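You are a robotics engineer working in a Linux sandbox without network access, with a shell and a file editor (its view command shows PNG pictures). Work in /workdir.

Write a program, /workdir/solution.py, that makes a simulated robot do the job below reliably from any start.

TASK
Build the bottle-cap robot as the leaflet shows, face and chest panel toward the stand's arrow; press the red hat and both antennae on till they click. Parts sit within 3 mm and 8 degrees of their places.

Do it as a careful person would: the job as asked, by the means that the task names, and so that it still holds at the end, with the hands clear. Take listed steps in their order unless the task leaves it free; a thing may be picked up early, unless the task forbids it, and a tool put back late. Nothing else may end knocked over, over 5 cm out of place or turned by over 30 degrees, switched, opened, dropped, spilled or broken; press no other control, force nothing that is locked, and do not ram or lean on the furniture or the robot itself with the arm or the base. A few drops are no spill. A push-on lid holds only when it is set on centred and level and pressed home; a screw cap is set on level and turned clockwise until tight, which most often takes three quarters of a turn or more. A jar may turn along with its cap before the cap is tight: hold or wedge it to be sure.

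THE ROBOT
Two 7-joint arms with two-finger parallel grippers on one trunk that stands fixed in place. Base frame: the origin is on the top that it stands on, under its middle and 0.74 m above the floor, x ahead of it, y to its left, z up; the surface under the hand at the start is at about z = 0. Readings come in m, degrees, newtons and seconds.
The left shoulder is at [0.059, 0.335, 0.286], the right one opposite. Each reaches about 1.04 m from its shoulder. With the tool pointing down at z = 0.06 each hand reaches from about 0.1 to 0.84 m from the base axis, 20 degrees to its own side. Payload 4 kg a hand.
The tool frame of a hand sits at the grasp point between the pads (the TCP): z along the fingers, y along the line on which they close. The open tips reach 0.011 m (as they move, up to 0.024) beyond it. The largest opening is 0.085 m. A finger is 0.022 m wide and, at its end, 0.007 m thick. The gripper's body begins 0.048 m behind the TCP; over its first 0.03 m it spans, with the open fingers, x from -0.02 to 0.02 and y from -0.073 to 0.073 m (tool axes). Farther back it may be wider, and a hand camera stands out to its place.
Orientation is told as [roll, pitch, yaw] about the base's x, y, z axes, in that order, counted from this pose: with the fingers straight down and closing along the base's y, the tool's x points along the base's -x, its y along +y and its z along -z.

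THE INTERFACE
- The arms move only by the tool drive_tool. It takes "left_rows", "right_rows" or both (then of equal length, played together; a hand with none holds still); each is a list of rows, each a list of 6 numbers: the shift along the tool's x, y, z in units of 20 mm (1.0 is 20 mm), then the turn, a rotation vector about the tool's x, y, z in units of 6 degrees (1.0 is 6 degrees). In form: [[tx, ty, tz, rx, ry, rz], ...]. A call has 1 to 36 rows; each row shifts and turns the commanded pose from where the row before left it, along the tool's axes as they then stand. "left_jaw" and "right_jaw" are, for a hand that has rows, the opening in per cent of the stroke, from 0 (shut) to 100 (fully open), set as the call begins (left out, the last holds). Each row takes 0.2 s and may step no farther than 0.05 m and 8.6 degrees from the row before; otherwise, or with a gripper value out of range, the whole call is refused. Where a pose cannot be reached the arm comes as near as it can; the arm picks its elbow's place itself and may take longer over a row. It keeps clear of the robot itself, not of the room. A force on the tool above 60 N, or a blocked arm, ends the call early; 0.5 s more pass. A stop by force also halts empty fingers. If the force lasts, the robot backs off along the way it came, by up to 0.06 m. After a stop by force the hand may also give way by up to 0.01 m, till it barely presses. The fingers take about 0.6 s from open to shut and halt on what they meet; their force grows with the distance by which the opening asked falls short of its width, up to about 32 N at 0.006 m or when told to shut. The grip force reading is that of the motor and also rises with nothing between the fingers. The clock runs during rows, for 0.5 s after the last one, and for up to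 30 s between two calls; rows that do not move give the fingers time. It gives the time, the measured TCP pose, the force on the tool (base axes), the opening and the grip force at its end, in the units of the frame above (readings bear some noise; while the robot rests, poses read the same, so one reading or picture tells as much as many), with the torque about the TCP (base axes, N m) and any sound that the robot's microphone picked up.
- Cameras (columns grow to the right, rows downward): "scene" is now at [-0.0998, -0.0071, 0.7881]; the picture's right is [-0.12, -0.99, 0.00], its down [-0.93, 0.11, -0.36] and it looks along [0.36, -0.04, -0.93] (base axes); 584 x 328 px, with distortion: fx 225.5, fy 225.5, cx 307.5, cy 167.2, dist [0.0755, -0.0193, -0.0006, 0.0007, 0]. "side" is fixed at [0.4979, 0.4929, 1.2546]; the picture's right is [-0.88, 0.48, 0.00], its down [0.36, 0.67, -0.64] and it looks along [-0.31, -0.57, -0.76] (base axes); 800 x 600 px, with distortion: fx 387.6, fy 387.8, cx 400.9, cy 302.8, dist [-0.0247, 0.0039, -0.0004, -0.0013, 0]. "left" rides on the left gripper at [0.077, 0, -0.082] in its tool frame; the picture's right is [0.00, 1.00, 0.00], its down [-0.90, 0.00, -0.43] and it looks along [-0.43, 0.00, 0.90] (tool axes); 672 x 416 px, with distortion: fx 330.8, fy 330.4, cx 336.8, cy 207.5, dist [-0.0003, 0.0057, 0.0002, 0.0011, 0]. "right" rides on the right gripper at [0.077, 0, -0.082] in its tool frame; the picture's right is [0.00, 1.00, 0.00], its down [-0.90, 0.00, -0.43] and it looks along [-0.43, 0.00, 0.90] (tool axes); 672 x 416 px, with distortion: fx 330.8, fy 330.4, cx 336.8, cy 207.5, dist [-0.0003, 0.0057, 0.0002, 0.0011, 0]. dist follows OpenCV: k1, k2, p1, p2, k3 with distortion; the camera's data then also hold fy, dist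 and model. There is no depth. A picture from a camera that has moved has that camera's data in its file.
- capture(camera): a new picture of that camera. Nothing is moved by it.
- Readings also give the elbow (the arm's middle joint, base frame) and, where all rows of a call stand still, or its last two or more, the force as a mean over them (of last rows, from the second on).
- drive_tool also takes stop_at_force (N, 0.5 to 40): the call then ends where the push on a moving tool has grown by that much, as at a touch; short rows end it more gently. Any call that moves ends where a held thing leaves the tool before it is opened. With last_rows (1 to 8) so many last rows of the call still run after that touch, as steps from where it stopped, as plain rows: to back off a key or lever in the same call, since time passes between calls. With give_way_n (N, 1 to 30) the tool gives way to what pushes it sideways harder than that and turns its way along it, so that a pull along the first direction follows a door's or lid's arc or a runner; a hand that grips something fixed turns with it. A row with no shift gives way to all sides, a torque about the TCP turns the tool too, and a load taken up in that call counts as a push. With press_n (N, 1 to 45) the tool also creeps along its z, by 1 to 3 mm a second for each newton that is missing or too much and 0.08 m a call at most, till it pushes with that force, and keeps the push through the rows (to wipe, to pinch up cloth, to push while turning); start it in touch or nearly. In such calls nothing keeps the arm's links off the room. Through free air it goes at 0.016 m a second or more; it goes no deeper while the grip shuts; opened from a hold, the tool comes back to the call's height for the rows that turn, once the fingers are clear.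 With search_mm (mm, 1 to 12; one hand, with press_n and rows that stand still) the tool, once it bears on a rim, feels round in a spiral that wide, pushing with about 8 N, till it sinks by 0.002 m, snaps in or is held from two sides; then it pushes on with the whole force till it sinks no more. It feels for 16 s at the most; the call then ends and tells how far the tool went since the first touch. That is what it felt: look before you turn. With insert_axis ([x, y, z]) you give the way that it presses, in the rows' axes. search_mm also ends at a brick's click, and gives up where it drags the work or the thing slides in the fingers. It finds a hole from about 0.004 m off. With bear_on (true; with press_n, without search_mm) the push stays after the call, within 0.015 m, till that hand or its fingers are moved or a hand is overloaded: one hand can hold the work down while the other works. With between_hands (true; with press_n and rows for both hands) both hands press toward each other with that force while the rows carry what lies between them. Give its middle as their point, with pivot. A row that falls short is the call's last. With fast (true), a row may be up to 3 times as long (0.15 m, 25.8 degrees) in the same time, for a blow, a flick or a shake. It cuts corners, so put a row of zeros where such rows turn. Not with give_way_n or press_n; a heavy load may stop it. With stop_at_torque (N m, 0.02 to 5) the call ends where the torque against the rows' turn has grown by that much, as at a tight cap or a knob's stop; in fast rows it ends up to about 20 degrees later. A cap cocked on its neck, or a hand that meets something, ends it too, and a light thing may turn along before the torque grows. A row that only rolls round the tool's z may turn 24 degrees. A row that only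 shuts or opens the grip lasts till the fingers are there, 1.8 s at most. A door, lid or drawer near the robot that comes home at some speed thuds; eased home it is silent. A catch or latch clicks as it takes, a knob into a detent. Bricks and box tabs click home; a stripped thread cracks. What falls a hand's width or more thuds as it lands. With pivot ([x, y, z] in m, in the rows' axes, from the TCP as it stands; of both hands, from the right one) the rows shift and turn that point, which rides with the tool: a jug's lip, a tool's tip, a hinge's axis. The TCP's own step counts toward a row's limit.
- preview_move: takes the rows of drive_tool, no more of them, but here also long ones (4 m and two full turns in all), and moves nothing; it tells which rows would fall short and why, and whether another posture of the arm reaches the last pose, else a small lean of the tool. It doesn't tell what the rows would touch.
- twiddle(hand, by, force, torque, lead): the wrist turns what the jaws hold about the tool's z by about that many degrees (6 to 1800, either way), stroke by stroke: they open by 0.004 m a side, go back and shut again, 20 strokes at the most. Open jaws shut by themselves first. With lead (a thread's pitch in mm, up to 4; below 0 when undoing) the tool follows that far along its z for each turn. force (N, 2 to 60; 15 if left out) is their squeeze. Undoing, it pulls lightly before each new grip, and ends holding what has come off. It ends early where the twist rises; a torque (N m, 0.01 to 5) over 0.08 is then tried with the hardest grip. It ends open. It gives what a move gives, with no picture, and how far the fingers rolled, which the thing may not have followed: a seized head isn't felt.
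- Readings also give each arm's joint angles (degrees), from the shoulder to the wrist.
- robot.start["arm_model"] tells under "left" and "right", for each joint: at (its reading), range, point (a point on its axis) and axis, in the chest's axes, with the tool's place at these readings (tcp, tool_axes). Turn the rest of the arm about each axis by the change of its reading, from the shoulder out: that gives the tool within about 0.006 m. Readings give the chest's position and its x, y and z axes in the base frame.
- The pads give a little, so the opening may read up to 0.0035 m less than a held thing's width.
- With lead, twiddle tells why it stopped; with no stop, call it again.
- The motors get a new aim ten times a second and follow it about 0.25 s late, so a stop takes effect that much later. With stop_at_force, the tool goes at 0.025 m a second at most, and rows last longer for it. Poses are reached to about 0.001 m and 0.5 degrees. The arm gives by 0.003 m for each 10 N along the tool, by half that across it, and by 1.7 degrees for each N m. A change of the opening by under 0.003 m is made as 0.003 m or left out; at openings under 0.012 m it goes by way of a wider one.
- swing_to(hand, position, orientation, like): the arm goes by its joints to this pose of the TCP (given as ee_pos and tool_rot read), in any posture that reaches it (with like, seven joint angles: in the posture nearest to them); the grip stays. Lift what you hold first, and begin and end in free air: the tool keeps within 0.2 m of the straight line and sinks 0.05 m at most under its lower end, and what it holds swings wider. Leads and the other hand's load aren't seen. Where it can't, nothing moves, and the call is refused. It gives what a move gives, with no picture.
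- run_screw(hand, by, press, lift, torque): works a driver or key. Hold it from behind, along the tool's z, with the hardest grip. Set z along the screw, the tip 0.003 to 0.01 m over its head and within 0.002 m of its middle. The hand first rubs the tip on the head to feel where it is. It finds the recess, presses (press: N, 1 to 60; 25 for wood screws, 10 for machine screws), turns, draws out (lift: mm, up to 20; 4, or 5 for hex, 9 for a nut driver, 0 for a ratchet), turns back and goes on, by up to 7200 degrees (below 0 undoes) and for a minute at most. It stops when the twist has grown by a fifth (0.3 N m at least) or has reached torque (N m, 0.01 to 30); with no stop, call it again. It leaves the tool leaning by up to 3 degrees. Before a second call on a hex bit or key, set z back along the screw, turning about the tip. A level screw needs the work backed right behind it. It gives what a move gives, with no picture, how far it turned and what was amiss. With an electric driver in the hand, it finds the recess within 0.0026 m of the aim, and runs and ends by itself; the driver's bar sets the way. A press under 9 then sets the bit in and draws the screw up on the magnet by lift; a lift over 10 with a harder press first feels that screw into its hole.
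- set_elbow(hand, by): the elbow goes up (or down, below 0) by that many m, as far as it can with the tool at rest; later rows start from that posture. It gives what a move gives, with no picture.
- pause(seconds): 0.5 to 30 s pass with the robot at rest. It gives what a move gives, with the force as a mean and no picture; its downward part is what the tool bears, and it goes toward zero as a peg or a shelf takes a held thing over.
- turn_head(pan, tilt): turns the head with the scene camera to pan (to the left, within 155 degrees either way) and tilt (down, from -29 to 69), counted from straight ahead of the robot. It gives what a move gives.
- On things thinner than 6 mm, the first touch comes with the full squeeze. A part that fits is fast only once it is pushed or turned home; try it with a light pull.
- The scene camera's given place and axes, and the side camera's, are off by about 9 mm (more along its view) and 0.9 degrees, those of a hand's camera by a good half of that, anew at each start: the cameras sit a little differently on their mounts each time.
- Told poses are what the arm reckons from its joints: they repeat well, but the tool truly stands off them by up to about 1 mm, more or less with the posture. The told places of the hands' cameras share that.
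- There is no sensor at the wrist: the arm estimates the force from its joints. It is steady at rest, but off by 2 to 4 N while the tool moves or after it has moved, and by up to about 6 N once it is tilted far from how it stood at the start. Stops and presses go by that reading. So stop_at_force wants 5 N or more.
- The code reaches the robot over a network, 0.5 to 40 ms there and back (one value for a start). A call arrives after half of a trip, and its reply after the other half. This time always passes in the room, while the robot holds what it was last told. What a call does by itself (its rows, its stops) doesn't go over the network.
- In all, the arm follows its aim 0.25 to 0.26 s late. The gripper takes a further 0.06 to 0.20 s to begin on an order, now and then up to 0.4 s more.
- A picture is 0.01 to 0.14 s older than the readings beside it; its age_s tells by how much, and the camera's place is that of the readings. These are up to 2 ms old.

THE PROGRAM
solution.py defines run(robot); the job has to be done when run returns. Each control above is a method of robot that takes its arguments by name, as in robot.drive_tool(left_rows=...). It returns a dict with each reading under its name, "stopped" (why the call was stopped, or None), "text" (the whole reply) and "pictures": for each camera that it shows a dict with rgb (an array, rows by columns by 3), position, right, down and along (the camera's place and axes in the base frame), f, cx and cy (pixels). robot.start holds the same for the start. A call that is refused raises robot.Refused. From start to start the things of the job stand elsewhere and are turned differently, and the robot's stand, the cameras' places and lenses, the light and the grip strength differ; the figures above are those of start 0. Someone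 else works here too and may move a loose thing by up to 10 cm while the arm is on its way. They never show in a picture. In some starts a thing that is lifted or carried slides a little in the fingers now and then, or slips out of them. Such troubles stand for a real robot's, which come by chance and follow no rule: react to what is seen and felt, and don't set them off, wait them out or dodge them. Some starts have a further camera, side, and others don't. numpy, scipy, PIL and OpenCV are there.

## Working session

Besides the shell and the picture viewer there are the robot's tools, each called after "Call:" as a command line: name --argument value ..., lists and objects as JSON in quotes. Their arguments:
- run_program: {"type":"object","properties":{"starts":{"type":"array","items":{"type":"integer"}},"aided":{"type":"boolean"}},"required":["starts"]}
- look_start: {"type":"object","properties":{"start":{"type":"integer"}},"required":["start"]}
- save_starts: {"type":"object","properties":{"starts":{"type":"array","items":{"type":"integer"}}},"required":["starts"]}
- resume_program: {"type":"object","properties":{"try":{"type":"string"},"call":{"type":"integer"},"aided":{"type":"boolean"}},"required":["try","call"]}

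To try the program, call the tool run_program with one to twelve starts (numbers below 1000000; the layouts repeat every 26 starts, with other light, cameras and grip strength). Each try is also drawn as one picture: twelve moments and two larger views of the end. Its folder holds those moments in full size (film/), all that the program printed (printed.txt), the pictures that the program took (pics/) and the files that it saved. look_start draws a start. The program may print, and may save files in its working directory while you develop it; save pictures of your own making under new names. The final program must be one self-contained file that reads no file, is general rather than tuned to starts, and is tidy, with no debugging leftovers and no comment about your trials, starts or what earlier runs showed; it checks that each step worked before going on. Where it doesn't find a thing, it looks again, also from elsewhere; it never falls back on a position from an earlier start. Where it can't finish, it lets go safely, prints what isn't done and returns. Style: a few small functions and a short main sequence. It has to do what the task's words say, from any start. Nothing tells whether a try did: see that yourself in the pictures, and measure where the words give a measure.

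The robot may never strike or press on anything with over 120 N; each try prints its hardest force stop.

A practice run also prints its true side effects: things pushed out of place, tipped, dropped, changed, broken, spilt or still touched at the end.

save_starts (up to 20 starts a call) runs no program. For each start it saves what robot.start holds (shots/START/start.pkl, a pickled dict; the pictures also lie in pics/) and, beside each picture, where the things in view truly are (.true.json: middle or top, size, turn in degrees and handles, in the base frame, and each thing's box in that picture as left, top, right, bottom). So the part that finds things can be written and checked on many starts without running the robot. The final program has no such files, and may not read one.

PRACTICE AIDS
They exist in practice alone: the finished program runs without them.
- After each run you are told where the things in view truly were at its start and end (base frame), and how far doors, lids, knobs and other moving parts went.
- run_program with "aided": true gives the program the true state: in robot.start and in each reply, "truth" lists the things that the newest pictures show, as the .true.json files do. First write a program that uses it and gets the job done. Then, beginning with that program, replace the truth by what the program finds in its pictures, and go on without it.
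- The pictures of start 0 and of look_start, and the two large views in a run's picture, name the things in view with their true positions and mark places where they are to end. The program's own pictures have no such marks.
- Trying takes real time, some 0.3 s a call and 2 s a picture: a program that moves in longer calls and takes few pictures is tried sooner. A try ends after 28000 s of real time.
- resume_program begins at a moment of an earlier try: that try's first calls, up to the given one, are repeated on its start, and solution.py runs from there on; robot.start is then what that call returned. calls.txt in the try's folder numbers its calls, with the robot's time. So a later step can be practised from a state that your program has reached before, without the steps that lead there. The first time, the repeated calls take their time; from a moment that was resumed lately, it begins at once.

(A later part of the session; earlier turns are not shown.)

```bash
cd /workdir && wc -l src/*.py && cat src/a_geometry.py src/b_parts.py
```

```text
  174 src/a_geometry.py
  165 src/b_parts.py
  255 src/c_vision.py
  134 src/d_arm.py
  281 src/e_bench.py
  110 src/f_plan.py
  274 src/g_job.py
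   84 src/z_dev.py
 1477 total
"""Builds the bottle-cap robot on its stand, in the order of the leaflet.

Things are found by fitting their outlines to the pictures of the hand cameras. Each part is
measured in the fingers, together with its seat, just before it goes on, and looked at afterwards.
Lengths are in mm and angles in degrees; a pose is a 4 x 4 matrix in the base frame.
"""
import copy
from collections import namedtuple
from dataclasses import dataclass
from functools import lru_cache
from itertools import chain, product

import cv2
import numpy as np
from numpy.linalg import inv, norm
from scipy.spatial import ConvexHull
from scipy.spatial.transform import Rotation


class Snag(Exception):
    """An attempt went wrong; the step may be tried again."""


class Lost(Exception):
    """The job cannot go on."""


# ---------------------------------------------------------------- geometry

def shift(x=0, y=0, z=0):
    pose = np.eye(4)
    pose[:3, 3] = x, y, z
    return pose


def turn(axes, angles):
    pose = np.eye(4)
    pose[:3, :3] = Rotation.from_euler(axes, angles, degrees=True).as_matrix()
    return pose


def twist(change):
    """The pose for a small shift and a rotation vector, six numbers in all."""
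    pose = shift(*change[:3])
    pose[:3, :3] = cv2.Rodrigues(np.radians(change[3:]))[0]
    return pose


def apply(pose, points):
    return np.asarray(points) @ pose[:3, :3].T + pose[:3, 3]


def raised(pose, height):
    return shift(z=height) @ pose


def between(a, b):
    """The rotation vector that turns pose a into pose b, in a's axes."""
    return Rotation.from_matrix(a[:3, :3].T @ b[:3, :3]).as_rotvec(degrees=True)


def unit(vectors):
    return vectors / np.maximum(norm(vectors, axis=-1, keepdims=True), 1e-12)


def ramp(value, zero, one):
    return np.clip((value - zero) / (one - zero), 0, 1)


def lathe(*profile, x=0, y=0, sides=24):
    """Corners of a round solid from (radius, height) pairs."""
    angles = np.arange(sides) * 2 * np.pi / sides
    ring = np.c_[np.cos(angles), np.sin(angles)] * 2 / (1 + np.cos(np.pi / sides))
    return np.vstack([np.c_[ring * radius + (x, y), np.full(sides, z)] for radius, z in profile])


def slab(width, depth, bottom, top, corner=0, x=0, y=0):
    """Corners of a box whose upright edges may be rounded."""
    arc = np.radians(np.linspace(0, 90, 7))
    quarter = np.c_[width / 2 - corner + corner * np.cos(arc), depth / 2 - corner + corner * np.sin(arc)]
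    return np.array([[x + a * u, y + b * v, z] for (u, v), a, b, z in product(quarter, (1, -1), (1, -1), (bottom, top))])


def mark(outline, z):
    """A flat mark or hole, seen only from above."""
    outline = np.asarray(outline, float)[:, :2]
    return np.vstack([np.c_[outline, np.full(len(outline), z + 0.02)], [*outline.mean(0), z + 0.1]])


def disc(radius, z, x=0, y=0):
    return mark(lathe((radius, 0), x=x, y=y, sides=16), z)


def dowel(bottom, top, x=0):
    return lathe((3, bottom), (3, top - 3), (1.8, top - 0.4), x=x, sides=12)


def edge_samples(hull, pitch):
    """Rows of point, direction, the normals of both faces and length, along a hull's edges."""
    normals = hull.equations[:, :3]
    for face, (triangle, neighbours) in enumerate(zip(hull.simplices, hull.neighbors)):
        for corner, other in enumerate(neighbours):
            if other > face and normals[face] @ normals[other] < 1 - 1e-7:
                a, b = hull.points[np.delete(triangle, corner)]
                count = max(1, round(norm(b - a) / pitch))
                for part in (np.arange(count) + 0.5) / count:
                    yield [*(a + part * (b - a)), *unit(b - a), *normals[face], *normals[other], norm(b - a) / count]


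class Shape:
    """A rigid form made of (colour, corners) convex solids; those of colour None aren't looked for."""

    def __init__(self, *solids, pitch=2.5):
        hulls = [ConvexHull(corners) for _, corners in solids]
        boxes = [np.c_[np.r_[np.eye(3), -np.eye(3)], np.r_[-hull.max_bound, hull.min_bound]] for hull in hulls]
        planes = [np.unique(np.r_[hull.equations, box].round(6), axis=0) for hull, box in zip(hulls, boxes)]
        self.planes = np.vstack(planes)
        self.first_plane = np.cumsum([0] + [len(p) for p in planes[:-1]])
        edges = [np.array(list(edge_samples(hull, pitch))) for hull in hulls]
        counts = [len(e) for e in edges]
        self.points, self.along, self.face_a, self.face_b, self.length = np.split(np.vstack(edges), [3, 6, 9, 12], axis=1)
        self.colour = np.repeat([colour or '' for colour, _ in solids], counts)
        self.corners = np.vstack([hull.points[hull.vertices] for hull in hulls])
        skin = np.vstack([self.corners, self.points])
        self.skin = skin[np.unique(np.round(skin / 2), axis=0, return_index=True)[1]]
        self.low, self.high = self.corners.min(0), self.corners.max(0)
        self.middle, self.radius = (self.low + self.high) / 2, norm(self.high - self.low) / 2

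    def hides(self, eye, points, grow):
        """Which of the points the shape, grown by so much, hides from the eye."""
        rate = (points - eye) @ self.planes[:, :3].T + 1e-12
        crossing = (grow - self.planes[:, :3] @ eye - self.planes[:, 3]) / rate
        enter = np.maximum.reduceat(np.where(rate < 0, crossing, 0), self.first_plane, axis=1)
        leave = np.minimum.reduceat(np.where(rate > 0, crossing, 1), self.first_plane, axis=1)
        return (np.minimum(leave, 1) - np.maximum(enter, 0) > 0.004).any(1)

    def outline(self, eye):
        """The edge samples that the eye sees, and which of them lie on a silhouette."""
        a, b = (((eye - self.points) * face).sum(1) > 0 for face in (self.face_a, self.face_b))
        sharp = (self.face_a * self.face_b).sum(1) < 0.5
        seen = np.flatnonzero(((a != b) | (a & sharp)) & (self.colour != ''))
        seen = seen[~self.hides(eye, self.points[seen], -0.03)]
        return seen, (a != b)[seen]


class Placed:
    """A shape at a pose."""

    def __init__(self, shape, pose):
        self.shape, self.pose, self.back = shape, pose, inv(pose)
        self.middle, self.skin = apply(pose, shape.middle), apply(pose, shape.skin)
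        corners = apply(pose, shape.corners)
        self.low, self.high = corners.min(0), corners.max(0)

    def distance(self, points, far):
        """The least distance of points from the shape (below 0 inside it), but at most far."""
        shape, points = self.shape, apply(self.back, points)
        points = points[(abs(points - shape.middle) < shape.high - shape.middle + far).all(1)]
        over = points @ shape.planes[:, :3].T + shape.planes[:, 3]
        return np.maximum.reduceat(over, shape.first_plane, axis=1).min(initial=far)


def clearance(shapes, obstacles, far=20, touch=-np.inf):
    """The least distance between two lists of placed shapes, but at most far; the search ends at touch."""
    low, high = np.array([o.low for o in obstacles]), np.array([o.high for o in obstacles])
    for shape in shapes:
        for near in np.flatnonzero(((low < shape.high + far) & (high > shape.low - far)).all(1)):
            other = obstacles[near]
            far = min(far, other.distance(shape.skin, max(far, 0)), shape.distance(other.skin, max(far, 0)))
            if far <= touch:
                return far
    return far


# ---------------------------------------------------------------- the hand and the kit

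def blank(*solids, pitch=8):
    """A shape that only has to be kept clear of."""
    return Shape(*[(None, corners) for corners in solids], pitch=pitch)


def fingertip(opening):
    """How far the tips reach beyond the tool point."""
    return np.sqrt(54 ** 2 - (opening - 13) ** 2 / 4) - 29.8


@lru_cache(maxsize=None)
def fingers(opening):
    pad, tip = opening / 2, fingertip(opening)
    finger = [(pad, tip), (pad + 7, tip), (pad + 13, tip - 11), (pad + 15, tip - 40), (pad, tip - 40)]
    links = [(pad + 2, tip - 42), (pad + 20, tip - 38), (pad + 34, tip - 48), (50 + pad / 2, -58), (50 + pad / 2, -85), (8, -48), (8, -85)]
    solids = [np.array([[x, side * y, z] for x in (-half, half) for y, z in profile])
              for half, profile in ((11, finger), (19, links)) for side in (1, -1)]
    return blank(*solids, pitch=6)


PALM = blank(slab(40, 70, -85, -48), slab(24, 40, -125, -75, x=-44), slab(39, 46, -118, -72, x=81), slab(50, 96, -175, -118, x=58))
WRIST = blank(lathe((38, -78), (48, -160), (48, -360), sides=12), pitch=16)
SIGHT = (-0.6, 0, 0.8)   # from the camera to the fingertips
Grip = namedtuple('Grip', 'pose width cost')   # the tool's pose in the part's frame


def poor_view(tool):
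    """A cost for the camera's not looking down on what is in the fingers."""
    return ramp(tool[2, :3] @ SIGHT, -0.8, 0)


def grips(width, angle, tip_x, tip_z, cost):
    """The grips, camera to either side, with the tool tilted by angle from the part's downward axis."""
    tools = [shift(tip_x, 0, tip_z) @ turn('xzy', (180, camera, -angle)) @ shift(z=-fingertip(width)) for camera in (0, 180)]
    return [Grip(tool, width, cost + poor_view(tool)) for tool in tools]


def side_on(found):
    """Favours the grips in which the camera sees the far end of a long part."""
    return [grip._replace(cost=grip.cost + 4 * ramp(-grip.pose[2, :3] @ SIGHT, 0.81, 0.95)) for grip in found]


def top_grips(width, lowest, cost=0):
    """Grips from above, the fingers' lowest corner at the given height."""
    return [g for angle in (0, 15, 25, 35) for g in grips(width, angle, min(angle, 5), lowest + 11 * np.sin(np.radians(angle)), cost + angle / 20)]


def both_ways(found):
    return found + [grip._replace(pose=turn('z', 180) @ grip.pose) for grip in found]


def side_grips(width, height, bite, angles=(45, 60, 75, 90, 105, 120, 135), cost=0):
    """Grips for a lying part: a corner of the pads goes bite past its axis, the contact centred at height."""
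    found = []
    for angle in angles:
        slope = np.radians(min(angle, 180 - angle))
        corner = (min(bite * np.tan(slope), 22 * np.sin(slope)) - bite / np.tan(slope)) / 2
        along = (corner - 11 * np.sin(slope)) * (1 if angle <= 90 else -1)
        found += grips(width, angle, bite - 11 * np.cos(slope), height + along, cost + abs(angle - 45) / 60)
    return found


def end_grips(length):
    """Grips that take a lying part by its two ends, in the middle of the pads or near a corner."""
    across = shift(z=length / 2) @ turn('x', 90)
    return [g._replace(pose=across @ g.pose) for aside in (0, -8, 8) for g in grips(length, 90, 3, aside, 1 + abs(aside) / 16)]


POKES = grips(0, 0, 0, 0, 0)   # the shut fingertips, straight down on a point


@dataclass(eq=False)
class Kind:
    name: str
    shape: Shape
    seeds: list = ()    # (colour, middle, least and greatest area) of patches that give it away
    rests: list = ()    # the poses in which it may lie on the table, the steadiest first
    grips: list = ()
    rescues: list = ()  # further grips, good enough to get it out of a tight spot
    round: bool = False


class Thing(Placed):
    def __init__(self, kind, pose):
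        super().__init__(kind.shape, pose)
        self.kind = kind


def lying(tilt, height):
    return shift(z=height) @ turn('y', tilt)


def cap(name, colour, radius, height, lowest):
    shape = Shape((colour, lathe((radius - 0.8, 0), (radius, 1), (radius, height - 1.3), (radius - 1, height - 0.2))),
                  ('hole', disc(3.75, height - 0.2)))
    return Kind(name, shape, [(colour, (0, 0, height / 2), radius ** 2, 8 * radius ** 2)], [shift(), lying(90, radius)],
                top_grips(2 * radius, lowest) + side_grips(2 * radius, height / 2, 9, cost=1), end_grips(height), round=True)


def facing(corners):
    """A mark put on the front (-y) of a part."""
    return apply(turn('x', 90), corners)


STAND = Kind('stand', Shape(
    (None, slab(124, 80, 0, 15.6, 21.5)), ('green', slab(119.2, 74.9, 16.1, 16.2, 19.5)),
    ('wood', dowel(16.2, 102, -22.1)), ('wood', dowel(16.2, 102, 22.1)),
    ('white', mark([(-4.1, -12), (4.1, -12), (4.1, -22.1), (-4.1, -22.1)], 16.2)),
    ('white', mark([(-11.4, -22.1), (11.4, -22.1), (0, -35.5)], 16.2))),
    [('green', (0, 0, 16), 2500, 11000)], [shift()])
BLOCKS = [slab(side, side, 4, top, x=x, y=-55) for x, side, top in ((-115, 23.3, 28), (-55, 23.3, 28), (0, 15.7, 15.7), (50.5, 15.7, 15.7))]
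TRAY = Kind('tray', Shape(('wood', slab(306, 216, 13.4, 13.5, 12)), *[('wood', block) for block in BLOCKS], pitch=4),
            [('wood', (0, 0, 4), 20000, 80000)], [shift()])
WIDE_CAP = cap('wide cap', 'black', 19, 14, 4)
BLUE_LEG = cap('blue leg piece', 'blue', 15, 24, 9)
ORANGE_LEG = cap('orange leg piece', 'orange', 15, 24, 9)
NECK = cap('neck cap', 'purple', 15, 12, 2.5)
BODY = Kind('body', Shape(
    ('yellow', np.vstack([slab(70, 36.2, 0, 60, 1.5), slab(75, 41.2, 2.5, 57.5, 4)])),
    ('wood', slab(132.2, 21.8, 60, 65)), ('wood', dowel(65, 127)),
    ('hole', disc(6.9, 65, -53.2)), ('hole', disc(6.9, 65, 53.2)),
    ('black', facing(mark(slab(59, 44.2, 0, 1, 4, y=28.4), 20.6)))),
    [('yellow', (0, 0, 35), 700, 7000)], [shift()],
    both_ways(grips(42, 0, 26, 45, 0.5) + grips(42, 15, -14, 45, 0.3) + grips(42, 30, -14, 45, 1.5)))
HEAD = Kind('head', Shape(
    ('white', slab(60.2, 42, 0, 40)), ('spot', disc(3.75, 40)), ('spot', disc(2.75, 40, -22.1)), ('spot', disc(2.75, 40, 22.1)),
    ('blue', facing(disc(8.2, 21, -12.5, 20.3))), ('blue', facing(disc(8.2, 21, 12.5, 20.3)))),
    [('white', (0, 0, 30), 1500, 6000), ('spot', (0, 0, 40), 24, 75)], [shift()], both_ways(top_grips(42, 19)))
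HAT = Kind('hat', Shape(('red', lathe((11, 0), (8.1, 16.2), (6.9, 17.7)))),
           [('red', (0, 0, 8), 150, 800)], [shift(), lying(100, 10.8)], top_grips(20.5, 2.5) + grips(20.5, 0, 6, 2.5, 0.5) + top_grips(19, 7, cost=1) + side_grips(20, 8, 6, cost=1),
           top_grips(18, 11.5, cost=1) + side_grips(20, 8, 2.5, cost=1) + end_grips(17.7), round=True)
ARM = Kind('arm', Shape(
    ('red', lathe((2.6, 0), (3.6, 1), (5.5, 7.7), (6.05, 15.4))), ('white', lathe((6.05, 15.4), (6.05, 50.2))),
    ('red', lathe((13.8, 50.2), (13.3, 62)))),
    [('red', (0, 0, 56), 200, 1200)], [lying(79.5, 4), lying(105, 29), shift()],
    side_on(top_grips(28, 52) + side_grips(28, 56, 8, (30, 45, 60, 75, 90, 105, 120, 135))),
    side_grips(28, 56, 3) + side_grips(28, 65, 3, (90,)) + side_grips(28, 47, 3, (90,)) + end_grips(62) + [g for height in (18, 28, 37) for g in side_grips(12, height, 3, cost=1)], round=True)
ANTENNA = Kind('antenna', Shape(
    ('wood', lathe((1.3, 0), (2.1, 1.5), (2.1, 8.5), sides=12)), ('green', lathe((5.8, 8.5), (5.8, 24.6), (2.9, 30.7))),
    ('red', lathe(*[(5.85 * np.sin(a), 35.8 + 5.85 * np.cos(a)) for a in np.linspace(0.15, np.pi - 0.15, 8)], sides=16))),
    [('green', (0, 0, 18), 60, 450)], [lying(90, 5.8), lying(112, 14), lying(68, 0)],
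    side_on(side_grips(11.6, 21.5, 4.8, (45,)) + side_grips(11.6, 19, 4.8, cost=0.5)),
    end_grips(41.6) + [g for height in (12, 19) for g in side_grips(11.6, height, 4, cost=1)] + [g for height in (36, 42) for g in side_grips(11.6, height, 4.5, (90,), 2)], round=True)
PLAY = {STAND: (5, 5, 1, 0.01, 0.01, 5), BODY: (2, 2, 0.5, 0.2, 0.2, 2), HEAD: (2, 2, 0.5, 0.2, 0.2, 10)}
PARTS = [BODY, HEAD, ARM, WIDE_CAP, BLUE_LEG, ORANGE_LEG, NECK, HAT, ANTENNA]

# A part's seat is given in the frame of its base. It slides there from the height entry and is
# let go one of drops above the seat.
Step = namedtuple('Step', 'kind base seat entry drops clicks')
DOWELS, ARM_HOLES = (-22.1, 22.1), (-53.2, 53.2)
STEPS = [
    *[Step(WIDE_CAP, STAND, shift(x, 0, 18), 102, (0.5, 6, 12, 16, 22), False) for x in DOWELS],
    *[Step(BLUE_LEG, STAND, shift(x, 0, 32), 102, (0.5, 6, 14), False) for x in DOWELS],
    *[Step(ORANGE_LEG, STAND, shift(x, 0, 56), 102, (0.5, 6, 14), False) for x in DOWELS],
    Step(BODY, STAND, shift(z=80), 102, (0,), False),
    *[Step(ARM, BODY, shift(x, 0, 14.8), 65, (0.5, 4, 9, 15, 22), False) for x in ARM_HOLES],
    Step(NECK, BODY, shift(z=65), 127, (0.5, 4, 10), False),
    Step(HEAD, BODY, shift(z=77), 127, (0,), False),
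    Step(HAT, HEAD, shift(z=40), 50, (1.5, 3), True),
    *[Step(ANTENNA, HEAD, shift(x, 0, 31.5), 40, (1.5, 3, 4.5), True) for x in DOWELS],
]
```

```bash
cd /workdir && cat src/c_vision.py src/d_arm.py
```

```text
# ---------------------------------------------------------------- seeing

HUES = {'red': (0, 12, 0.5), 'orange': (25, 10, 0.55), 'yellow': (46, 8, 0.6), 'green': (125, 28, 0.3),
        'blue': (221, 14, 0.45), 'purple': (277, 20, 0.33), 'wood': (34, 14, 0.22)}   # hue, its spread, least saturation
Edges = namedtuple('Edges', 'points found normal offset weight size')


def colour_cast(rgb):
    """The colour of the bright, dull surfaces in a picture, at unit brightness."""
    smooth = cv2.blur(rgb.astype(np.float32), (5, 5))
    _, saturation, value = cv2.split(cv2.cvtColor(smooth, cv2.COLOR_RGB2HSV))
    bright = (value >= np.percentile(value, 45)) & (value <= max(245, np.percentile(value, 55)))
    white = np.median(smooth[bright & (saturation <= np.median(saturation[bright]))], axis=0)
    return white / white.max()


def sample(image, pixels):
    pixels = pixels.astype(np.float32)
    return cv2.remap(image, pixels[..., 0], pixels[..., 1], cv2.INTER_LINEAR, borderMode=cv2.BORDER_CONSTANT)


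class Shot:
    """A picture of a hand camera, free of distortion and colour cast."""

    def __init__(self, picture, arm):
        self.arm, self.tool = arm, arm.tool
        self.focal, self.centre = np.array([picture['f'], picture['fy']]), np.array([picture['cx'], picture['cy']])
        lens = np.array([[picture['f'], 0, picture['cx']], [0, picture['fy'], picture['cy']], [0, 0, 1]])
        self.size = picture['rgb'].shape[1::-1]
        grid = cv2.initUndistortRectifyMap(lens, np.array(picture['dist'], float), None, lens, self.size, cv2.CV_32FC1)
        rgb = cv2.remap(picture['rgb'].astype(np.float32), *grid, cv2.INTER_CUBIC, borderMode=cv2.BORDER_REPLICATE)
        rgb /= np.median(arm.casts, axis=0).astype(np.float32)
        self.rgb = rgb / np.float32(np.percentile(rgb.max(2), 75))
        self.hsv = cv2.split(cv2.cvtColor(np.maximum(cv2.GaussianBlur(self.rgb, (0, 0), 0.7), 0.004), cv2.COLOR_RGB2HSV))
        self.maps = {}
        self.hand = [Placed(fingers(round(arm.opening)), arm.tool), *arm.burden(arm.tool)]

    @property
    def camera(self):
        return self.tool @ self.arm.mount

    def in_hand(self):
        """The same picture, with the tool's frame for the world's."""
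        shot = copy.copy(self)
        shot.tool, shot.hand = np.eye(4), [Placed(self.hand[0].shape, np.eye(4))]
        return shot

    def pixels(self, points, camera=None):
        seen = apply(inv(self.camera if camera is None else camera), points)
        return seen[..., :2] / np.maximum(seen[..., 2:], 1) * self.focal + self.centre

    def map(self, colour):
        """How much each pixel looks like the colour, from 0 to 1."""
        if colour not in self.maps:
            hue, saturation, value = self.hsv
            if colour in HUES:
                middle, spread, least = HUES[colour]
                like = ramp(abs((hue - middle + 180) % 360 - 180), spread + 6, spread - 2) * ramp(saturation, least - 0.12, least + 0.03)
            elif colour == 'white':
                like = ramp(saturation, 0.28, 0.12) * ramp(value, 0.25, 0.45)
            elif colour == 'black':
                like = ramp(value, 0.6, 0.35) * ramp(saturation * value / (value + 0.05), 0.38, 0.22)
            elif colour == 'spot':
                like = ramp(value / cv2.dilate(value * self.map('white') + 0.01, np.ones((25, 25))), 0.7, 0.5)
            else:
                like = np.full_like(value, 0.5)
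            self.maps[colour] = like
        return self.maps[colour]

    def shows(self, points, others):
        """Which points lie in the picture, hidden neither by the hand nor by the other things."""
        pixels, eye = self.pixels(points), self.camera[:3, 3]
        free = ((pixels > 3) & (pixels < np.subtract(self.size, 4))).all(1)
        rays = unit(points - eye)
        for thing, grow in [(part, 1.5) for part in self.hand] + [(other, 0.5) for other in others]:
            middle = thing.middle - eye
            near = free & (middle @ middle - (rays @ middle) ** 2 < (thing.shape.radius + grow) ** 2)
            if near.any():
                free[near] = ~thing.shape.hides(apply(thing.back, eye), apply(thing.back, points[near]), grow)
        return free


def expect(shape, pose, shot, others):
    """The outline that a picture should show: its samples, their pixels, outward normals and lengths."""
    index, rim = shape.outline(apply(inv(pose), shot.camera[:3, 3]))
    shown = shot.shows(apply(pose, shape.points[index]), others)
    index, rim = index[shown], rim[shown]
    at, ahead, out = (shot.pixels(apply(pose, shape.points[index] + 0.1 * way))
                      for way in (0, shape.along[index], unit(shape.face_a[index] + shape.face_b[index])))
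    normal = unit(ahead - at)[:, ::-1] * (1, -1)
    normal *= np.where(((out - at) * normal).sum(1, keepdims=True) < 0, -1, 1)
    size = np.minimum(norm(ahead - at, axis=1) * shape.length[index, 0] * 10 / 3, 2.5) * np.where(rim, 1, 0.4)
    return index, rim, at, normal, size


def colour_match(colours, shot, pixels):
    """How much each row of pixels looks like that row's colour."""
    like = np.zeros(pixels.shape[:2])
    for colour in set(colours):
        like[colours == colour] = sample(shot.map(colour), pixels[colours == colour])
    return like


def find_edges(shape, pose, shot, reach, others):
    """Looks across the expected outline, up to reach pixels, for the picture's edges."""
    index, rim, at, normal, size = expect(shape, pose, shot, others)
    if len(index) < 4:
        return None
    steps = np.arange(-reach - 2, reach + 2.1, 0.5)
    lines = at[:, None] + steps[:, None] * normal[:, None]
    profile = sum(sample(shot.rgb, lines + k * normal[:, None, ::-1] * (1, -1)) for k in (-1, 0, 1)) / 3
    slope = norm(profile[:, 5:-3] - profile[:, 3:-5], axis=2)
    like = colour_match(shape.colour[index], shot, lines)
    fitting = (0.15 + like[:, :-8]) * np.where(rim[:, None], 1.25 - like[:, 8:], 0.25 + like[:, 8:])
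    peak = np.pad((slope[:, 1:-1] >= slope[:, :-2]) & (slope[:, 1:-1] > slope[:, 2:]), ((0, 0), (1, 1)))
    merit = np.sqrt(slope) * fitting * peak * np.exp(-0.8 * (steps[4:-4] / reach) ** 2)
    rows, best = np.arange(len(index)), np.clip(merit.argmax(1), 1, merit.shape[1] - 2)
    before, top, after = (slope[rows, best + k] for k in (-1, 0, 1))
    offset = steps[4:-4][best] + 0.25 * np.clip((before - after) / np.minimum(before - 2 * top + after, -1e-9), -2, 2)
    weight = ramp(top, 0.015, 0.07) * ramp(fitting[rows, best], 0.1, 0.55) * peak[rows, best]
    return Edges(shape.points[index], at + offset[:, None] * normal, normal, offset, weight, size)


def misses(edges, pixels, reach):
    """Weighted distances of the pixels from the edges that were found."""
    trust = edges.weight * edges.size / (1 + (3 * edges.offset / reach) ** 2)
    return ((pixels - edges.found) * edges.normal).sum(1) * np.sqrt(trust)


def improve(misfit, guess):
    """One Gauss-Newton step."""
    now = misfit(guess)
    slopes = np.array([misfit(guess + step) - now for step in np.eye(len(guess)) * 1e-4]).T / 1e-4
    return guess - np.linalg.lstsq(slopes, now, rcond=None)[0]


def fit(shape, pose, shots, doubt, others=(), reaches=(8, 6, 4, 3, 2, 2)):
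    """Moves a pose onto the pictures; doubt tells how far it may be off, along and about the world's axes."""
    middle = shift(*apply(pose, shape.middle))
    rest, change = inv(middle) @ pose, np.zeros(6)
    for reach in reaches:
        found = [(shot, find_edges(shape, pose, shot, reach, others)) for shot in shots]

        def misfit(x):
            trial = middle @ twist(x) @ rest
            return np.concatenate([x / doubt, *[misses(e, shot.pixels(apply(trial, e.points)), reach) for shot, e in found if e]])
        change = improve(misfit, change)
        pose = middle @ twist(change) @ rest
    return pose


def support(shape, pose, shots, others=()):
    """For each picture, the lengths of outline that it bears out, give or take a pixel or two, and that it should show."""
    lengths = np.zeros((len(shots), 2))
    for row, edges in zip(lengths, (find_edges(shape, pose, shot, 4, others) for shot in shots)):
        if edges:
            pull = edges.normal.T * edges.weight * edges.size * np.exp(-(edges.offset / 3) ** 2)
            rest = edges.offset - edges.normal @ np.linalg.solve(pull @ edges.normal + 2 * np.eye(2), pull @ edges.offset)
            row[:] = edges.size @ (edges.weight * np.exp(-(rest / 1.5) ** 2)), edges.size.sum()
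    return lengths


def evidence(lengths):
    borne, due = lengths.sum(0)
    return (borne - 0.4 * due) / np.sqrt(due + 10)


def confirmed(lengths, times=1):
    return ((lengths[:, 0] > 0.45 * lengths[:, 1]) & (lengths[:, 0] > 6)).sum() >= times and evidence(lengths) > 0


def doubt_at_rest(pose):
    """A thing that stands on the table is level; one that lies may lean on something."""
    return np.array([10, 10, 3, 0.3, 0.3, 15] if abs(pose[2, 2]) > 0.99 else [10, 10, 5, 12, 12, 20])


def patches(shot, colour, height, least, most, others):
    """Middles of the patches of a colour that have the right area if they lie at that height."""
    _, _, stats, middles = cv2.connectedComponentsWithStats((shot.map(colour) > 0.5).astype(np.uint8))
    rays = np.c_[(middles[1:] - shot.centre) / shot.focal, np.ones(len(middles) - 1)] @ shot.camera[:3, :3].T
    depths = (height - shot.camera[2, 3]) / np.minimum(rays[:, 2], -1e-6)
    points = shot.camera[:3, 3] + depths[:, None] * rays
    areas = stats[1:, 4] * depths ** 2 / shot.focal.prod() / norm(rays, axis=1)
    points = points[(least < areas) & (areas < most) & (abs(points[:, :2] - (240, 0)) < (320, 800)).all(1)]
    return points[shot.shows(points, others)]


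def likeness(shape, pose, shot, slips):
    """How sharply the colours end at the outline, with the pose shifted by each of the slips."""
    index, rim, at, normal, size = expect(shape, pose, shot, ())
    middle = apply(pose, shape.middle)
    at = at[:, None] + shot.pixels(middle + slips) - shot.pixels(middle)
    across = normal[:, None] * shot.focal[0] * shape.radius / norm(middle - shot.camera[:3, 3])
    contrast = sum(colour_match(shape.colour[index], shot, at - depth * across) - colour_match(shape.colour[index], shot, at + depth * across)
                   for depth in (0.04, 0.1))
    return (size * rim) @ contrast


def guesses(kind, shot, others):
    """Rough poses of a kind of thing that a picture suggests."""
    steps = np.linspace(-1, 1, 3 if kind.round else 9) * (0.08 if kind.round else 0.25) * kind.shape.radius
    slips = np.array(list(product(steps, steps, [0])))
    for (colour, seed, least, most), rest in product(kind.seeds, kind.rests):
        seed = apply(rest, seed)
        yaws = [0] if kind.round and abs(rest[2, 2]) > 0.99 else range(0, 360, 15 if kind.round else 8)
        for x, y, _ in patches(shot, colour, seed[2] + 2, least, most, others):
            poses = [shift(x, y) @ turn('z', yaw) @ shift(-seed[0], -seed[1], 2) @ rest for yaw in yaws]
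            scores = np.array([likeness(kind.shape, pose, shot, slips) for pose in poses])
            which, slip = np.unravel_index(scores.argmax(), scores.shape)
            best = shift(*slips[slip]) @ poses[which]
            yield best
            if not kind.round:
                yield best @ turn('z', 180)


def alike(a, b):
    axis = 2 if a.kind.round else 1
    return norm(a.middle - b.middle) < 6 and norm(a.pose[:3, axis] - b.pose[:3, axis]) < 0.25


def detect(kind, shots, others=(), times=2):
    """Things of a kind that at least so many pictures show, each with its evidence."""
    found, tried, plain = [], [], []
    for shot in shots:
        for pose in guesses(kind, shot, [*others, *plain]):
            guess = Thing(kind, fit(kind.shape, pose, [shot], doubt_at_rest(pose), others, (12, 8, 5, 3)))
            if confirmed(support(kind.shape, guess.pose, [shot], others)) and not any(alike(guess, thing) for thing in tried):
                thing = Thing(kind, fit(kind.shape, guess.pose, shots, doubt_at_rest(pose), others))
                lengths = support(kind.shape, thing.pose, shots, others)
                tried.append(thing)
                if confirmed(lengths, times) and abs(thing.pose[2, 2] - pose[2, 2]) < 0.5:
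                    found.append((evidence(lengths), thing))
                    if lengths[:, 0].sum() > 0.62 * lengths[:, 1].sum():
                        plain.append(thing)
    return sorted(found, key=lambda pair: -pair[0])


def calibrate(arm, sightings):
    """Finds how the camera really sits on the hand, from (picture, pose of the stand in it) pairs."""
    stand, mount = sightings[-1][1], arm.mount
    found = [(shot, find_edges(STAND.shape, pose, shot, 2, ())) for shot, pose in sightings]
    doubt = np.array([10, 10, 10, 1, 1, 1] + [30, 30, 1e3, 0.1, 0.1, 10] + [0.4] * 3 * len(found))

    def misfit(x):
        pose = stand @ twist(x[6:12])
        views = [misses(e, shot.pixels(apply(pose, e.points), shift(*sway) @ shot.tool @ mount @ twist(x[:6])), 2)
                 for (shot, e), sway in zip(found, x[12:].reshape(-1, 3))]
        return np.concatenate([x / doubt, pose[2, :2] / 0.002, [pose[2, 3] / 0.1], *views])
    change = np.zeros(len(doubt))
    for _ in range(4):
        change = improve(misfit, change)
    arm.mount = mount @ twist(change[:6])
    return stand @ twist(change[6:12])


# ---------------------------------------------------------------- one arm

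LINKS = (0, 420.8, 0, 314.3, 0, 309.5, 0)
JOINT_LIMITS = np.array([168, 120, 168, 143, 115, 112, 168])
PARKED = np.array([0, -24, 0, 123, 0, -20, 0])
DOWN = turn('y', 180)
UPPER_ARM, FOREARM = (blank(lathe((52, -length), (60, -30), (60, 50), sides=12), pitch=20) for length in LINKS[1:4:2])


def hand(tool, opening):
    return [Placed(shape, tool) for shape in (fingers(round(opening)), PALM, WRIST)]


class Arm:
    """An arm with its gripper and camera. A held thing's pose is in the tool's frame."""

    def __init__(self, robot, side):
        self.robot, self.side = robot, side
        self.signs = np.array([1, 1, -1, 1, -1, 1, -1]) if side == 'right' else np.array([-1, 1, 1, 1, 1, 1, 1])
        self.shoulder = np.array([60, -330 * self.signs[0], 285.7])
        self.held, self.width, self.clicked = None, 0, False
        self.read(robot.start)
        self.aim = self.tool
        picture = robot.start['pictures'][side]
        camera = shift(*1000 * np.array(picture['position']))
        camera[:3, :3] = Rotation.from_matrix(np.c_[picture['right'], picture['down'], picture['along']]).as_matrix()
        self.mount = inv(self.tool) @ camera
        self.casts = [colour_cast(picture['rgb'])]

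    def read(self, reply):
        self.tool = shift(*1000 * np.array(reply[self.side + '_ee_pos'])) @ turn('xyz', reply[self.side + '_tool_rot']) @ DOWN
        self.joints = np.array(reply[self.side + '_joint angles'])
        self.opening = 1000 * reply[self.side + '_opening']
        self.load = reply[self.side + '_force'][2]
        self.clicked |= any(line.startswith('heard') and ('snap' in line or 'click' in line) for line in reply['text'].split('\n'))

    def frames(self, joints):
        """The poses at the end of each link; the last is the tool's."""
        frames = [shift(*self.shoulder)]
        for axis, angle, length in zip('zyzyzyz', joints * self.signs + (0, 0, 0, 0, 0, 0, 180), LINKS):
            frames.append(frames[-1] @ turn(axis, angle) @ shift(z=length))
        return frames

    def solve(self, tool):
        """The joint angles for a tool pose, elbow up."""
        upper, fore, hand = LINKS[1::2]
        x, y, z = apply(tool, (0, 0, -hand)) - self.shoulder
        bend = np.arccos(np.clip((x * x + y * y + z * z - upper ** 2 - fore ** 2) / (2 * upper * fore), -1, 1))
        lift = np.arctan2(np.hypot(x, y), z) - np.arctan2(fore * np.sin(bend), upper + fore * np.cos(bend))
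        bearing, lift, bend = np.degrees([np.arctan2(y, x), lift, bend])
        wrist = turn('ZY', (bearing, lift + bend)).T @ tool
        roll, pitch, spin = np.degrees([np.arctan2(wrist[1, 2], wrist[0, 2]), np.arccos(np.clip(wrist[2, 2], -1, 1)),
                                        np.arctan2(-wrist[2, 1], wrist[2, 0])])
        if abs(roll) > 130:
            roll, pitch, spin = roll % 360 - 180, -pitch, spin % 360 - 180
        return np.array([bearing, lift, 0, bend, roll, pitch, spin]) * self.signs

    def strain(self, tool):
        """A cost for nearing the joints' limits; infinite beyond them."""
        joints = self.solve(tool)
        spare = min(*(JOINT_LIMITS - abs(joints)), joints[3] - 20, abs(joints[5]) - 8)
        return np.inf if spare < 0 else max(0, 1 - spare / 15) ** 2 + abs(joints[4]) / 200

    def burden(self, tool):
        return [Thing(self.held.kind, tool @ self.held.pose)] if self.held else []

    def bulk(self, joints, opening):
        """The placed shapes of the arm, from the fingers to the shoulder."""
        frames = self.frames(joints)
        return [*hand(frames[-1], opening), Placed(FOREARM, frames[4]), Placed(UPPER_ARM, frames[2])]

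    def settle(self, reply, aim):
        """Takes in a reply, and notices a held part that has gone."""
        self.read(reply)
        self.aim = self.tool if reply['stopped'] else aim
        if self.held and self.opening < self.width - 5:
            name, self.held = self.held.kind.name, None
            raise Snag(f'the {name} slipped out of the fingers')

    def swing(self, end, stride=55):
        """Goes to the given joint angles, in arcs short enough to stay near their chords."""
        for joints in np.linspace(self.joints, end, 2 + int(abs(end - self.joints)[:6].max() // stride))[1:]:
            tool = self.frames(joints)[-1]
            try:
                reply = self.robot.swing_to(hand=self.side, position=(tool[:3, 3] / 1000).tolist(), like=joints.tolist(),
                                            orientation=Rotation.from_matrix((tool @ DOWN)[:3, :3]).as_euler('xyz', degrees=True).tolist())
            except self.robot.Refused as refusal:
                if stride < 15:
                    raise Snag(f'the {self.side} arm will not go there: {refusal}')
                return self.swing(end, stride / 2)
            self.settle(reply, tool)
            if norm(self.tool[:3, 3] - tool[:3, 3]) > 10:
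                raise Snag(f'the {self.side} arm was held up')

    def push(self, tool, speed, **options):
        """Aims along a straight line at speed (mm/s); gives the distance by which the tool fell short."""
        way, rotation = tool[:3, 3] - self.aim[:3, 3], between(self.aim, tool)
        count = int(np.clip(np.ceil(max(norm(way) / (0.2 * speed), norm(rotation) / 6)), 1, 36))
        rows = [[*(way @ (self.aim @ twist([0, 0, 0, *rotation * k / count]))[:3, :3] / count / 20).tolist(), *(rotation / count / 6).tolist()]
                for k in range(count)]
        self.settle(self.robot.drive_tool(**{self.side + '_rows': rows}, **options), tool)
        return norm(self.tool[:3, 3] - tool[:3, 3])

    def glide(self, tool, speed=120):
        """A straight move through free air."""
        for _ in range(3):
            if self.push(tool, speed) < 2.5:
                return
            self.aim = self.tool
        raise Snag(f'the {self.side} arm fell short')

    def feel(self, tool):
        """A slow move that ends at a touch. The force reading is noisy, so a touch has to be felt twice."""
        short = np.inf
        for _ in range(4):
            before, short = short, self.push(tool, 25, stop_at_force=8)
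            if short < 2 or before - short < 2:
                break
        return short

    def jaws(self, opening):
        if opening:
            self.held = None
        reply = self.robot.drive_tool(**{self.side + '_rows': [[0] * 6] * 3, self.side + '_jaw': float(min(100, opening / 0.85))})
        self.settle(reply, self.aim)

    def look(self):
        self.settle(self.robot.pause(seconds=0.5), self.aim)
        picture = self.robot.capture(camera=self.side)['pictures'][self.side]
        if len(self.casts) < 9:
            self.casts.append(colour_cast(picture['rgb']))
        return Shot(picture, self)
```

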